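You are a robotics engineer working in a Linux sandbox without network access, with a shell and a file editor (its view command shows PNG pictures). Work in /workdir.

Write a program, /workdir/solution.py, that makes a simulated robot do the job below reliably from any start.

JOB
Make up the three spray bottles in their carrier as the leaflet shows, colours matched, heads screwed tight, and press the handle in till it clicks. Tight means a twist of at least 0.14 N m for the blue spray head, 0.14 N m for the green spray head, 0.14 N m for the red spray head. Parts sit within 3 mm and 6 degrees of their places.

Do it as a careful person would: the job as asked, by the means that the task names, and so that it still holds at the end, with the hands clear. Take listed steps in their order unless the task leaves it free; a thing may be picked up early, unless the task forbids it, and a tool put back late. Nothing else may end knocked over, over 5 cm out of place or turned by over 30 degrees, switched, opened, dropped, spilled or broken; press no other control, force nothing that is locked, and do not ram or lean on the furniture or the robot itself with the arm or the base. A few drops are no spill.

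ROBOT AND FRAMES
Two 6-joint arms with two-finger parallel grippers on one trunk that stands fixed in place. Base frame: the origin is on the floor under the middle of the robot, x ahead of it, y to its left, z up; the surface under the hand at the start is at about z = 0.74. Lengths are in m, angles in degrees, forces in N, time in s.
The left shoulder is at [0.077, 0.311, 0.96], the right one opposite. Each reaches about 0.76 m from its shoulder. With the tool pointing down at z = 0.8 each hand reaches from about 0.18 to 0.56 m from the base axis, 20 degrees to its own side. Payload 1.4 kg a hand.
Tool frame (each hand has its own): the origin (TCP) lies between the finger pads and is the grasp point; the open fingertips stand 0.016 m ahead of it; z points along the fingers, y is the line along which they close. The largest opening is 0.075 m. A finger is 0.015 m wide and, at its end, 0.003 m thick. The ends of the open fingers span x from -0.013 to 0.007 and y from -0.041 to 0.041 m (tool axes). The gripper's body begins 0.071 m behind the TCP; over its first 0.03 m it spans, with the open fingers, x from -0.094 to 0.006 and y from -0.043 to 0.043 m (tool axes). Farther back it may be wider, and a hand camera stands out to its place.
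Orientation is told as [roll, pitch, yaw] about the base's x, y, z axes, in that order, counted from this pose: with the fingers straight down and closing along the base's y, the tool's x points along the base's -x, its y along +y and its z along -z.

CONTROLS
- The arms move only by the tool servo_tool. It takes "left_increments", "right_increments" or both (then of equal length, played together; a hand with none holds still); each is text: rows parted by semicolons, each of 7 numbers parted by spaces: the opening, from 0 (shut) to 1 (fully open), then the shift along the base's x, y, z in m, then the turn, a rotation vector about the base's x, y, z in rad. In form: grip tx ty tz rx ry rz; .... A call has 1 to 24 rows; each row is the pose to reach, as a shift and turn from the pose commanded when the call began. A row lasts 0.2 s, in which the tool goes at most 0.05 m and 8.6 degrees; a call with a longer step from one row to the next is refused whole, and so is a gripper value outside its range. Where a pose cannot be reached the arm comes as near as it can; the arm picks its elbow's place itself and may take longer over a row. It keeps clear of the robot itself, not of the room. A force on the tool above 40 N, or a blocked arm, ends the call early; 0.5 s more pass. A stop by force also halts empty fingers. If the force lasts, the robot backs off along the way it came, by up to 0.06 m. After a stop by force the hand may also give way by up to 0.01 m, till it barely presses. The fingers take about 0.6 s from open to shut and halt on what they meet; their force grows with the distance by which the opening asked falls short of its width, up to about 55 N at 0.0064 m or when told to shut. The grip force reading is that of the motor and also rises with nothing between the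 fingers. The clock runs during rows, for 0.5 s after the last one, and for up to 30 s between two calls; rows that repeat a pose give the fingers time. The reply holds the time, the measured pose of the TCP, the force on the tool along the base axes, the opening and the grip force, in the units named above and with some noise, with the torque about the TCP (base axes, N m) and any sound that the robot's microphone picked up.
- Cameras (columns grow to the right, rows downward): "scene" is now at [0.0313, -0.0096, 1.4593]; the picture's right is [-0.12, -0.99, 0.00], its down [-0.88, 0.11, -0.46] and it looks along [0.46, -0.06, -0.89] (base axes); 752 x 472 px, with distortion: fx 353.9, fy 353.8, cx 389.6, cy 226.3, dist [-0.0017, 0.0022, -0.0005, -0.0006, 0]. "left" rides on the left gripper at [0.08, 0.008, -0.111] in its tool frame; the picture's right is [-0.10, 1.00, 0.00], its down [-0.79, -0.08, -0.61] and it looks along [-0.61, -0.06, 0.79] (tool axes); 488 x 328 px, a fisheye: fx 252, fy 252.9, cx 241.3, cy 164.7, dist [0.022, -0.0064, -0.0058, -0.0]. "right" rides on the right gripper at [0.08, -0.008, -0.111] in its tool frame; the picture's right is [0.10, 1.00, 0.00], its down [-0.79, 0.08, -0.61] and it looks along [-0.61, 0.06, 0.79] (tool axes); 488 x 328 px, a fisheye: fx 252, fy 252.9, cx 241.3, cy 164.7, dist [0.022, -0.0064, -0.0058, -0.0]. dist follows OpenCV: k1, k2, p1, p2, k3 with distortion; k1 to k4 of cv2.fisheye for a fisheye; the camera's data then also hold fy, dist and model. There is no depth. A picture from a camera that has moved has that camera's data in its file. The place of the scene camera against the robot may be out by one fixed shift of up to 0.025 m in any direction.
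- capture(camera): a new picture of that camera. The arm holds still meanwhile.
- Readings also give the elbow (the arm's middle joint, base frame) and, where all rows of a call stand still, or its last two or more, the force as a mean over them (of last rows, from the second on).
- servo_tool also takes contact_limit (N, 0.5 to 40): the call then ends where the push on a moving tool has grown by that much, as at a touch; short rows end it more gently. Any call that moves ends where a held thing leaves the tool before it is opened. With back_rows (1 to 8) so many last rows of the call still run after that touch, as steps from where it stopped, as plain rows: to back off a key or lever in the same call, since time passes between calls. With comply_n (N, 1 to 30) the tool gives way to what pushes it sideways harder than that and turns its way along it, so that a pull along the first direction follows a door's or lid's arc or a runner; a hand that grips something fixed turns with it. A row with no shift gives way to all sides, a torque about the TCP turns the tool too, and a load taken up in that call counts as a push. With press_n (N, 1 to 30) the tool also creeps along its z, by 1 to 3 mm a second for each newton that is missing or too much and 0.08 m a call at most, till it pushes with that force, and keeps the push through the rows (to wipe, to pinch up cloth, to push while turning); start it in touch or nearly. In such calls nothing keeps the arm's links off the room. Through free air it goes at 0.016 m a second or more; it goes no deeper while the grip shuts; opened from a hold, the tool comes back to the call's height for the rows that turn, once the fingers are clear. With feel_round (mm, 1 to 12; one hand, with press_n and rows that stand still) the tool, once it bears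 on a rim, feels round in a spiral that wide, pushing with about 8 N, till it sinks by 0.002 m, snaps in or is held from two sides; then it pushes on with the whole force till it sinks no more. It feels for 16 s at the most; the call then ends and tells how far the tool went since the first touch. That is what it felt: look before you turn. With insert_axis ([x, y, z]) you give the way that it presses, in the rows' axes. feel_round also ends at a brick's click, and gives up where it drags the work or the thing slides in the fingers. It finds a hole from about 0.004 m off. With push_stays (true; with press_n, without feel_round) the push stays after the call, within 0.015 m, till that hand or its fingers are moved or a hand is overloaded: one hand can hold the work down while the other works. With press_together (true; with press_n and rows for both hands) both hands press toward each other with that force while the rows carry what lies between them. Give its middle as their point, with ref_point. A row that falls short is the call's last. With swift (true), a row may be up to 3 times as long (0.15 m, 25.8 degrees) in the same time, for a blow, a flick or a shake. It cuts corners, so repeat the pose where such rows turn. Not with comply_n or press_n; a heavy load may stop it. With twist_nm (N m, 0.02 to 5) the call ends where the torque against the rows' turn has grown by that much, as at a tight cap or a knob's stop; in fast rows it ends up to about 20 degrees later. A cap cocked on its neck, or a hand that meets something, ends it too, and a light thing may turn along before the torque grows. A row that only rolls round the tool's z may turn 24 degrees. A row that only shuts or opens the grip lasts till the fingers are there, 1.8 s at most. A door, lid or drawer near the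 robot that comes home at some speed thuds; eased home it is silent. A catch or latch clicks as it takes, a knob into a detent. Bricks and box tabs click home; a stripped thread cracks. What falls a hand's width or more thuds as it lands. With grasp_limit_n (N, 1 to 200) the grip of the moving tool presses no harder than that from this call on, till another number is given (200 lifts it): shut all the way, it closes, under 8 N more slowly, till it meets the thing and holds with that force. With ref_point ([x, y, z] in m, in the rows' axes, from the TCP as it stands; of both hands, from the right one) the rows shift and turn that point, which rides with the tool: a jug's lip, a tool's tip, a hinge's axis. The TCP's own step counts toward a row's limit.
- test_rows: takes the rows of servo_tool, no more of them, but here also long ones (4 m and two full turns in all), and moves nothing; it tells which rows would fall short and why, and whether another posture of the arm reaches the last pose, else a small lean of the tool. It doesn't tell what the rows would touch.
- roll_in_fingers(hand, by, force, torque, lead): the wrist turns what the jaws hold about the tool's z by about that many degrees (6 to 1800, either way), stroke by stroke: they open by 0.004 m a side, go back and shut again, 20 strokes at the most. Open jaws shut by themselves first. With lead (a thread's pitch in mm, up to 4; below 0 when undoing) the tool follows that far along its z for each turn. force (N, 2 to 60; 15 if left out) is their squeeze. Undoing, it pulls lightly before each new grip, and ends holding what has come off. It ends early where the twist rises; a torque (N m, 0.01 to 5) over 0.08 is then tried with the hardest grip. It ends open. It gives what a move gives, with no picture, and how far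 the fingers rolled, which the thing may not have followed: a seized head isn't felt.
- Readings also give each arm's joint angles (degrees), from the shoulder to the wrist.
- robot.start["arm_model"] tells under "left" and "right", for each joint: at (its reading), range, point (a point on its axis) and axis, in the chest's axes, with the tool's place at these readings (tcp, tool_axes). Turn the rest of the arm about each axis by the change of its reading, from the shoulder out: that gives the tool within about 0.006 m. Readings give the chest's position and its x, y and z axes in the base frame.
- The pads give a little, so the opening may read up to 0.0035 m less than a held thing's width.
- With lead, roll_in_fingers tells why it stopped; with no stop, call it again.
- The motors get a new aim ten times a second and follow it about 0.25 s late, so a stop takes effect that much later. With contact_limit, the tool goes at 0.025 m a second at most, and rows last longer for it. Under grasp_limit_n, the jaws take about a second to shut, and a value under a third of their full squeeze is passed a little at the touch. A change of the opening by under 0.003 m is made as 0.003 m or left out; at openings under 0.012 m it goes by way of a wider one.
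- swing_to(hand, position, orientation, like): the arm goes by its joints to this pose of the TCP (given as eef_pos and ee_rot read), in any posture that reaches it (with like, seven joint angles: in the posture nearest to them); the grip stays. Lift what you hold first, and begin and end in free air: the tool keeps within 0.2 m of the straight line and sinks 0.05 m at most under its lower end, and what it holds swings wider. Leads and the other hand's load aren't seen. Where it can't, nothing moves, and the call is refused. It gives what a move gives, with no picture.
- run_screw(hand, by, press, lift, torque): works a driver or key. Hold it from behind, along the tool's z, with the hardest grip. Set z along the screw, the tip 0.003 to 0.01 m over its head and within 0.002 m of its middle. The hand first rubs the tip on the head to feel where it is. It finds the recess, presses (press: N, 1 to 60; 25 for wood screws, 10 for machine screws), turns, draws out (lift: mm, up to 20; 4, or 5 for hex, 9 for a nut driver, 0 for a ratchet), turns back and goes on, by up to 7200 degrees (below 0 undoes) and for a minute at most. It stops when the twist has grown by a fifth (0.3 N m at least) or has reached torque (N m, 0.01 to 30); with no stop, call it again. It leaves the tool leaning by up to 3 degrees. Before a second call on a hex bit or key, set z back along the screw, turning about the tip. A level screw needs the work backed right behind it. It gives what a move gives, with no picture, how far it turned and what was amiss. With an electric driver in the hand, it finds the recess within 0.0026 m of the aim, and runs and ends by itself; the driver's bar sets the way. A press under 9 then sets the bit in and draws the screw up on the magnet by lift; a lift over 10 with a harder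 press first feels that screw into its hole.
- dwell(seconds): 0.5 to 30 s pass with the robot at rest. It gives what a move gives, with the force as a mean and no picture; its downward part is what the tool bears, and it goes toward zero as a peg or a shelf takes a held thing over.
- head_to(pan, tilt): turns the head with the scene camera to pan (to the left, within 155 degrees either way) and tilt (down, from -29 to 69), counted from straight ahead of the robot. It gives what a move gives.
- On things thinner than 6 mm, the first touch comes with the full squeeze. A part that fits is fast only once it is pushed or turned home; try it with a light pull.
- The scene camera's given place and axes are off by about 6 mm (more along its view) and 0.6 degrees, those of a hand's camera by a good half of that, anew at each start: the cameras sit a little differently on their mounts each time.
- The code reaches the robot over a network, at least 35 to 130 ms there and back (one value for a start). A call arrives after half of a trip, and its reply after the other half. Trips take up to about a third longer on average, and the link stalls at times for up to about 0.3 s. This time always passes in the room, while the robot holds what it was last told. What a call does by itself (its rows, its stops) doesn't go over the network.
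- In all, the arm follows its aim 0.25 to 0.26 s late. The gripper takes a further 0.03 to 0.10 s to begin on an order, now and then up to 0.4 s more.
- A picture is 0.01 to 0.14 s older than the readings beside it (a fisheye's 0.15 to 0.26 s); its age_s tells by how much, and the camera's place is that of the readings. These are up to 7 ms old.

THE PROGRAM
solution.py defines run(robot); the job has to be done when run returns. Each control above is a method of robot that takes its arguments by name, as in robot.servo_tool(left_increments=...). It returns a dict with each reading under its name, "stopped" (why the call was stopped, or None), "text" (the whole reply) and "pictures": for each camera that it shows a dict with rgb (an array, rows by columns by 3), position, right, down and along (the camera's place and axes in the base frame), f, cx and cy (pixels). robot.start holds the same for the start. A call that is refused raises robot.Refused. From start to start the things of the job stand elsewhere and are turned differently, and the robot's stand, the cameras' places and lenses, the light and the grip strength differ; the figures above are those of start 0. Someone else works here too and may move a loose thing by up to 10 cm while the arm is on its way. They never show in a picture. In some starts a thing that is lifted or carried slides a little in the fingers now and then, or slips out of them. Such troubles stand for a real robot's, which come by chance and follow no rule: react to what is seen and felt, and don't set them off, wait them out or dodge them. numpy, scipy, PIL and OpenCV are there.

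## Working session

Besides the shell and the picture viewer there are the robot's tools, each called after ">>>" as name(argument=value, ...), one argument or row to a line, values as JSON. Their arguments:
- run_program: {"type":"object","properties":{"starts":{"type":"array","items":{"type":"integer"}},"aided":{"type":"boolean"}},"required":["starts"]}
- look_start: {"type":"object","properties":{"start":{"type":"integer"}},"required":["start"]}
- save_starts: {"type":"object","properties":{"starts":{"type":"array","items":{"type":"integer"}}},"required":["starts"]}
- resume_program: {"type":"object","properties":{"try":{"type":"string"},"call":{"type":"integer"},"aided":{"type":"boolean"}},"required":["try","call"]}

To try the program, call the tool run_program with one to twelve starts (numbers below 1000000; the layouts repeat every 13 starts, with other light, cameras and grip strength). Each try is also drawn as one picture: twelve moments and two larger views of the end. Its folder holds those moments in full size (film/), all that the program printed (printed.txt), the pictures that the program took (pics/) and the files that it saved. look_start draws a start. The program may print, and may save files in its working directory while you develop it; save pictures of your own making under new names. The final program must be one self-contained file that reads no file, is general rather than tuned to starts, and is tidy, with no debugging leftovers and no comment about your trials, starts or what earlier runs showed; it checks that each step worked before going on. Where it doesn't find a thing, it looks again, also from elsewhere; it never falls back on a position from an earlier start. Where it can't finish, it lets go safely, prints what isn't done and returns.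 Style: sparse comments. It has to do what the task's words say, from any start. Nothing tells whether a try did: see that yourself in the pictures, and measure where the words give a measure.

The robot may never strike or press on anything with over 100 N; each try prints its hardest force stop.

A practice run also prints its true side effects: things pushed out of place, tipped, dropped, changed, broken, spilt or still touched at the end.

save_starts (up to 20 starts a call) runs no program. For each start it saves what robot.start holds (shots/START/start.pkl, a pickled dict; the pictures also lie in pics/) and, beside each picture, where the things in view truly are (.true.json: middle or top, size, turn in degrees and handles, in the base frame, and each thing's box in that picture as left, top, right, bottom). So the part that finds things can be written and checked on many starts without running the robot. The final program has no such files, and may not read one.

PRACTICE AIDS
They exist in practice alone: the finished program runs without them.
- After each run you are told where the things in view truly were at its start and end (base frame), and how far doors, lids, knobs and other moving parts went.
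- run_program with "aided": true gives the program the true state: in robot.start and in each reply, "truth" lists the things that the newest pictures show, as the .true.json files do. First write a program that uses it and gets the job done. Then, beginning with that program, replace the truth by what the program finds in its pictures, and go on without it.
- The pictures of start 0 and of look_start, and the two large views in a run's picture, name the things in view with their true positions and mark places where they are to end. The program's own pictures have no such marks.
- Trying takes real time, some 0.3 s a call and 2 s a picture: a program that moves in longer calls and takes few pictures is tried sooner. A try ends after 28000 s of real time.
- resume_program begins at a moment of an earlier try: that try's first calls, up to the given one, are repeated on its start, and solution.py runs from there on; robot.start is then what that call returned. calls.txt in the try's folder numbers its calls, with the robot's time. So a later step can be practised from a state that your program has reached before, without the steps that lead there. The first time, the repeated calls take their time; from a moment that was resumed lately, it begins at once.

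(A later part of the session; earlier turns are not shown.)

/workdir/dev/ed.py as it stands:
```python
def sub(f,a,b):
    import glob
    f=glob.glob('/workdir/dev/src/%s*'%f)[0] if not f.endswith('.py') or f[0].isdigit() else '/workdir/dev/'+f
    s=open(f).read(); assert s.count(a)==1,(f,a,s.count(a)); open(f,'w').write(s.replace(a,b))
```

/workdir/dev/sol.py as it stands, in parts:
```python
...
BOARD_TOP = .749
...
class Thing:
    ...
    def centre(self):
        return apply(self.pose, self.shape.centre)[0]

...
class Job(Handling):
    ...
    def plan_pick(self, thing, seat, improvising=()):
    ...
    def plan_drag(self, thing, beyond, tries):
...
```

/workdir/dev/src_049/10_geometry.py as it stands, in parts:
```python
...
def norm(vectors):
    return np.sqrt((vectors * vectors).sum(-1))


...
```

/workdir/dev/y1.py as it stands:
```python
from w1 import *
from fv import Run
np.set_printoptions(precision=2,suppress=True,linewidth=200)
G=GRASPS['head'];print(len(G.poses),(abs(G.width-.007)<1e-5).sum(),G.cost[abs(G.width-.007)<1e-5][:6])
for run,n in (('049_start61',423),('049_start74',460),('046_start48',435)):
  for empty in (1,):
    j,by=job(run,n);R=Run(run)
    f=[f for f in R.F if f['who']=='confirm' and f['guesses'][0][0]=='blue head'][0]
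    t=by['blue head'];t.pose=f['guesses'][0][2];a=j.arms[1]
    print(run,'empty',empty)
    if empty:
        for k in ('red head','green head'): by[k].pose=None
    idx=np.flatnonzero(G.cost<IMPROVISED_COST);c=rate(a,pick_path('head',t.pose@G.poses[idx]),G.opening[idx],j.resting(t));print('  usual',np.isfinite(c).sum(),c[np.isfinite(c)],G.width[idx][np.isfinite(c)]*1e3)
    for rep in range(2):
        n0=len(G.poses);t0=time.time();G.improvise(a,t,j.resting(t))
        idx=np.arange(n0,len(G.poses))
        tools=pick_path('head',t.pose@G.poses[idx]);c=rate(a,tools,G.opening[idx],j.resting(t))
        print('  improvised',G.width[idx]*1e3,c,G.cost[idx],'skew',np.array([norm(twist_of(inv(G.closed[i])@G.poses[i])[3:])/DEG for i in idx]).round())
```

```bash
cd /workdir/runs; for d in 046_start48 049_start61 049_start69 049_start74; do echo $d; grep -n "drag\|PRINT" $d/log.txt | cut -c1-140; done; echo; grep -n "drag" -B3 -A25 049_start69/log.txt | cut -c1-170 | head -90
```

```text
046_start48
402: 385  817.3  PRINT Trying again: the green bottle has moved.
408: 391  828.5  PRINT Trying again: the green bottle has moved.
414: 397  840.0  PRINT Trying again: the green bottle has moved.
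420: 404  853.4  PRINT Trying again: the green bottle has moved.
426: 411  867.4  PRINT Trying again: the green bottle has moved.
432: 417  879.2  PRINT Trying again: the green bottle has moved.
470: 441  936.8  drag R blue head ()
494: 455  979.5  PRINT Left for later: the blue head is out of reach.
654: 603 1315.8  PRINT Trying again: the green bottle is not seen where it should be.
663: 614 1338.6  PRINT Trying again: the green bottle is not seen where it should be.
672: 626 1362.1  PRINT Trying again: the green bottle is not seen where it should be.
733: 673 1480.3  PRINT Trying again: the green bottle is not seen where it should be.
742: 685 1504.5  PRINT Trying again: the green bottle is not seen where it should be.
751: 697 1529.0  PRINT Trying again: the green bottle is not seen where it should be.
796: 727 1590.0  PRINT Trying again: the green bottle is not seen where it should be.
805: 739 1614.1  PRINT Left for later: the green bottle is not seen where it should be.
832: 759 1653.3  drag R blue head ()
853: 774 1693.4  drag R blue head ()
893: 801 1772.1  PRINT Trying again: the blue head has moved.
905: 813 1800.6  PRINT Trying again: the blue head has moved.
1081: 979 2187.2  PRINT Trying again: the green bottle is not seen where it should be.
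1092: 992 2212.9  PRINT Trying again: the green bottle is not seen where it should be.
1101:1003 2236.2  PRINT Trying again: the green bottle is not seen where it should be.
1139:1035 2305.7  PRINT Trying again: the green bottle is not seen where it should be.
1148:1046 2329.4  PRINT Trying again: the green bottle is not seen where it should be.
1157:1057 2352.7  PRINT Trying again: the green bottle is not seen where it should be.
1196:1090 2422.6  PRINT Trying again: the green bottle is not seen where it should be.
1206:1102 2447.2  PRINT Left for later: the green bottle is not seen where it should be.
1244:1135 2517.8  PRINT Trying again: the green bottle is not seen where it should be.
1254:1147 2541.6  PRINT Trying again: the green bottle is not seen where it should be.
1264:1159 2566.4  PRINT Trying again: the green bottle is not seen where it should be.
1301:1191 2635.2  PRINT Trying again: the green bottle is not seen where it should be.
1310:1202 2658.4  PRINT Trying again: the green bottle is not seen where it should be.
1319:1213 2682.1  PRINT Trying again: the green bottle is not seen where it should be.
1360:1246 2752.2  PRINT Trying again: the green bottle is not seen where it should be.
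1369:1257 2775.9  PRINT Left for later: the green bottle is not seen where it should be.
1375:1262 2784.8   PRINT Trying again: there is no place to set the green head down.
1387:1268 2788.1   PRINT Trying again: there is no place to set the green head down.
1393:1271 2789.9  PRINT Stopped: there is no place to set the green head down.
1394:1271 2789.9  PRINT Not done: the green head is not in its place; the handle is not in its place.
1395:1271 2789.9  PRINT 1271 calls, t 2790, real 5967, cpu 341
049_start61
441: 430  837.1  drag R blue head ()
462: 443  874.3  drag R blue head ()
485: 459  916.2  drag R blue head ()
518: 483  978.6  PRINT Trying again: the right hand did not get hold of the blue head.
537: 492  994.6  PRINT Trying again: the blue head is out of reach.
556: 502 1022.4  PRINT Left for later: the blue head is out of reach.
866: 803 1686.6  PRINT Trying again: the right hand did not get hold of the blue head.
884: 812 1703.2  PRINT Trying again: the blue head is out of reach.
902: 821 1723.1  drag R blue head ()
923: 835 1762.5  PRINT Left for later: the blue head is out of reach.
939: 842 1783.6  PRINT Trying again: the blue head is out of reach.
957: 852 1804.7  PRINT Left for later: the blue head is out of reach.
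973: 859 1825.1  PRINT Trying again: the blue head is out of reach.
991: 869 1847.9  PRINT Left for later: the blue head is out of reach.
1007: 876 1869.2  PRINT Trying again: the blue head is out of reach.
1026: 887 1897.7  PRINT Stopped: the blue head is out of reach.
1027: 887 1897.7  PRINT Not done: the blue head is not in its place; the handle is not in its place.
1028: 887 1897.7  PRINT 887 calls, t 1898, real 3468, cpu 198
049_start69
419: 413  817.5  drag R blue head ()
910: 902 1923.3  PRINT Done.
911: 902 1923.3  PRINT 902 calls, t 1923, real 3917, cpu 134
049_start74
114: 143  276.1  PRINT Trying again: the blue bottle does not go in.
487: 467  899.7  drag R blue head ()
512: 484  952.3  drag R blue head ()
1015: 976 2106.2  PRINT Done.
1016: 976 2106.2  PRINT 976 calls, t 2106, real 4173, cpu 166

416- 413  817.5   fit locate handle 0.79/269 [ 1.3 -2.2 -0.2 -0.   0.1  0.3]
417- 413  817.5  pick (inf,L,0){}
418- 413  817.5  pick (inf,L,0){}
419: 413  817.5  drag R blue head ()
420- 414  825.2   set_jaws (R,0) open 0.0
421- 416  830.6   fit confirm blue head 0.86/488 [-1.2  0.  -0.6  0.1  0.2  0.1]
422- 417  832.5   slide R miss [-1.8 -0.9 -1.2 -0.2  0.5 -0.2] F [-0.2 -0.   0.6] 
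423- 418  833.7   slide R miss [ 0.4 -0.  -0.5  0.2 -0.4 -0. ] F [-2.5 -1.1  0.5] 
424- 419  835.6   slide R miss [ 0.3  2.5  0.6 -0.1  0.1  0.4] F [ 0.5  0.4 -0.1] CL
425- 420  838.9   slide R miss [ 5.1 -2.8  7.5 -0.3 -2.  -0.3] F [3.  0.3 1. ] CL
426- 421  840.9   slide R miss [-5.7 -0.8 -9.9 -0.5  2.1 -0.1] F [ 0.2 -0.1 -0.5] 
427- 421  840.9  ===== advance blue head blue bottle
428- 421  840.9  refresh
429- 423  845.7  locate blue head
430- 425  851.1   look R [-15. -13.   9.]
431- 427  856.5   look R [-11.   8.  18.]
432- 427  856.5    fit sight blue head 0.87/312 [  4.3   0.1   1.1   0.1  -0.  -13.4]
433- 427  856.5    fit sight blue head 0.87/312 [-0.1 -1.   0.5  0.2 -0.7 -0.8]
434- 427  856.5    fit sight blue head 0.87/312 [ 1.8  0.1  0.2  1.  -2.5 -2.3]
435- 427  856.5    fit sight blue head 0.48/305 [-0.2 -1.2  0.7  0.   0.5  0.7]
436- 427  856.5   sight 0.87/312 at [673.  -60.5 762.5] lean 98
437- 427  856.5   fit locate green head 0.45/70 [ 0.3  2.4 -0.5 -0.7 -0.8 -2.5]
438- 427  856.5   fit locate handle 0.74/298 [-0.4  1.6  0.1 -0.  -0.5  1.1]
439- 427  856.5  pick (7.4,R,429) w33 t90{}
440- 427  856.5  pick R blue head 429 ()
441- 430  867.2    fit confirm blue head 0.87/443 [-0.4 -0.3 -0.7 -0.2  0.  -0. ]
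442- 431  870.6    slide R miss [-1.6 -1.6 -1.2 -0.4  0.4 -0.3] F [-3.4 -1.7  1.1] CL
443- 432  871.7    slide R miss [-0.4 -0.9 -1.   0.1  0.1 -0. ] F [-2.2 -1.2  0.7] 
444- 433  872.9    slide R miss [ 0.8 -0.   0.9  0.  -0.2  0. ] F [-1.5 -0.4  0. ] 
```

```bash
cd /workdir/dev; grep -n "class .*Exception\|class .*Trouble" -A2 src/*.py; sed -i "s/for run,n in (.*):/for run,n in (('049_start69',413),):/; s/for empty in (1,)/for empty in (0,1)/" y1.py; OMP_NUM_THREADS=1 python y1.py; grep -n "drags\|GRASPING_REACH" src/*.py; grep -n "===== advance" ../runs/049_start69/log.txt | tail -12;  grep -n "===== advance" ../runs/049_start74/log.txt | tail -12
```

```text
src/10_geometry.py:22:class Trouble(Exception):
src/10_geometry.py-23-    """A step did not work; the caller may look again and retry."""
src/10_geometry.py-24-
--
src/10_geometry.py:26:class OutOfBounds(Trouble):
src/10_geometry.py-27-    """The controller would not take the arm along a route."""
src/10_geometry.py-28-
--
src/10_geometry.py:30:class NoWay(Trouble):
src/10_geometry.py-31-    """No plan was found, so trying again is of little use till something else has changed."""
src/10_geometry.py-32-
--
src/10_geometry.py:34:class Setback(Exception):
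src/10_geometry.py-35-    """An earlier step has come undone."""
src/10_geometry.py-36-
1167 72 [2.42 2.21 2.42 2.22 2.42 2.18]
049_start69 empty 0
  usual 0 [] []
  improvised [33. 33.] [1.6  2.29] [9.21 8.74] skew [11.  6.]
  improvised [33. 33.] [2.17 2.42] [7.71 8.64] skew [10.  4.]
049_start69 empty 1
  usual 0 [] []
  improvised [33. 33.] [1.6  2.29] [9.21 8.74] skew [11.  6.]
  improvised [33. 33.] [2.17 2.42] [7.71 8.64] skew [10.  4.]
src/20_shapes.py:153:        self.drags, self.turned, self.stalls, self.tight = 0, 0, 0, False
src/80_handling.py:120:        grip, thing.drags = inv(thing.pose) @ tool, thing.drags + 1
src/90_job.py:9:EASY_REACH, TURNING_REACH, PLACING_REACH, GRASPING_REACH = .47, .54, .63, .68
src/90_job.py:50:        if low and thing.drags < tries and norm((thing.centre - arm.base)[:2]) > beyond:
src/90_job.py:58:        step = (self.plan_pick(thing, seat) or self.plan_drag(thing, GRASPING_REACH, 3)
340: 336  672.6  ===== advance dip tube 3 green bottle
358: 349  705.3  ===== advance dip tube 3 green bottle
405: 407  801.7  ===== advance blue head blue bottle
427: 421  840.9  ===== advance blue head blue bottle
449: 436  876.8  ===== advance blue head blue bottle
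469: 448  903.6  ===== advance blue head blue bottle
569: 552 1136.3  ===== advance red head red bottle
588: 564 1164.3  ===== advance red head red bottle
722: 705 1479.6  ===== advance green head green bottle
742: 720 1511.0  ===== advance green head green bottle
838: 825 1754.2  ===== advance handle carrier
856: 839 1796.0  ===== advance handle carrier
473: 460  882.8  ===== advance blue head blue bottle
497: 477  933.7  ===== advance blue head blue bottle
522: 494  980.0  ===== advance blue head blue bottle
548: 508 1014.5  ===== advance blue head blue bottle
561: 522 1044.4  ===== advance blue head blue bottle
685: 648 1344.1  ===== advance red head red bottle
706: 662 1377.9  ===== advance red head red bottle
814: 779 1653.2  ===== advance green head green bottle
838: 793 1687.5  ===== advance green head green bottle
850: 805 1714.5  ===== advance green head green bottle
934: 895 1926.5  ===== advance handle carrier
952: 910 1970.2  ===== advance handle carrier
```

```bash
cd /workdir/dev; cat > e_.py <<'EOF'
from ed import sub
sub('10', '''class OutOfBounds(Trouble):''', '''    weight = 1  # the share of one's patience that it uses up


class OutOfBounds(Trouble):''')
sub('10', '''the caller may look again and retry."""


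    weight''', '''the caller may look again and retry."""
    weight''')
sub('10', '''till something else has changed."""
''', '''till something else has changed."""
    weight = 4


class Later(Trouble):
    """A part is better left till the others of its kind are out of the way."""
    weight = 8
''')
sub('20', '''        self.drags, self.turned, self.stalls, self.tight = 0, 0, 0, False''',
 '''        self.put_off, self.drags = False, 0
        self.turned, self.stalls, self.tight = 0, 0, False''')
sub('90', '''# How far from a shoulder a place may be for easy work, for turning a head, for placing a part and for grasping one.
EASY_REACH, TURNING_REACH, PLACING_REACH, GRASPING_REACH = .47, .54, .63, .68''',
'''# How far from a shoulder a place may be for easy work, for turning a head and for placing a part.
EASY_REACH, TURNING_REACH, PLACING_REACH = .47, .54, .63''')
sub('90', '''    def plan_drag(self, thing, beyond, tries):
        arm = min(self.arms, key=lambda arm: norm(thing.centre - arm.base))
        low = thing.centre[2] < BOARD_TOP + .035
        if low and thing.drags < tries and norm((thing.centre - arm.base)[:2]) > beyond:
''', '''    def plan_drag(self, thing):
        arm = min(self.arms, key=lambda arm: norm(thing.centre - arm.base))
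        if not thing.put_off:
            thing.put_off = True
            raise Later(f'the {thing.name} is hard to get at')
        if thing.centre[2] < BOARD_TOP + .035 and thing.drags < 6:
''')
sub('90', '''        step = (self.plan_pick(thing, seat) or self.plan_drag(thing, GRASPING_REACH, 3)
                or self.plan_pick(thing, seat, self.arms) or self.plan_drag(thing, 0, 6))
''', '''        misses = sum(was is thing for was, *_ in self.failed)
        step = (self.plan_pick(thing, seat) or misses > thing.drags + 1 and self.plan_drag(thing)
                or self.plan_pick(thing, seat, self.arms) or self.plan_drag(thing))
''')
sub('90', '''patience - (4 if isinstance(trouble, NoWay) else 1)''', '''patience - getattr(trouble, 'weight', 1)''')
EOF
python e_.py; sed -n 18,45p src/10_geometry.py; ./mk.sh; python lint.py | grep -v "unused local"; sed -n 120,200p wrap.py
```

```text
DEG = math.pi / 180
RANDOM = np.random.default_rng(0)


class Trouble(Exception):
    """A step did not work; the caller may look again and retry."""
    weight = 1  # the share of one's patience that it uses up


class OutOfBounds(Trouble):
    """The controller would not take the arm along a route."""


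class NoWay(Trouble):
    """No plan was found, so trying again is of little use till something else has changed."""
    weight = 4


class Later(Trouble):
    """A part is better left till the others of its kind are out of the way."""
    weight = 8


class Setback(Exception):
    """An earlier step has come undone."""


# ---------------------------------------------------------------- geometry
    try:
        if res:
            ck = min((pickle.load(open(f, 'rb')) for f in glob.glob('/workdir/dev/resume/*.pkl')), key=lambda c: abs(c['t'] - robot.start.get('t', c['t'])) + 1e3 * norm(np.array(c['key']) - (robot.start['left_eef_pos'] + robot.start['right_eef_pos']))); log('resume', ck['n'], ck['t'], robot.start.get('t')); job = restore(ck, pickle.load(open('/workdir/shots/0/start.pkl', 'rb'))); job.robot = TAP; TAP.n = ck['n']; TAP.t = ck['t']
            TAP.state = dict(left_eef_pos=ck['key'][:3], right_eef_pos=ck['key'][3:])
            if 'experiment' in globals(): experiment(job)
            else:
                if 'trouble' in ck: job.recover()
                todo = job.stages; done = lambda t: t.func.__name__ == 'fit_tube' and any(x.seat is t.args[0] for x in job.tubes) or t.func.__name__ == 'complete' and t.args[0].seat and t.args[0].kind in ('bottle', 'ring')
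                job.stages = lambda: ([t for t in ts if not done(t)] for ts in todo())
                job.make_up(); job.free_hands(); print('undone', job.undone())
        elif 'experiment' in globals():
            job = Job(TAP); job.prepare(); experiment(job)
        else: plain_run(TAP)
    except Stop: print('STOP')
    except Exception: print(traceback.format_exc()[-900:])
    print(TAP.n, 'calls, t %.0f, real %.0f, cpu %.0f' % (TAP.t, time.time() - t0, time.process_time()))
_print = print
def print(*a, **k):
    _print(*a, **k)
    if 'file' not in k and LOG: log('PRINT', *a)
```

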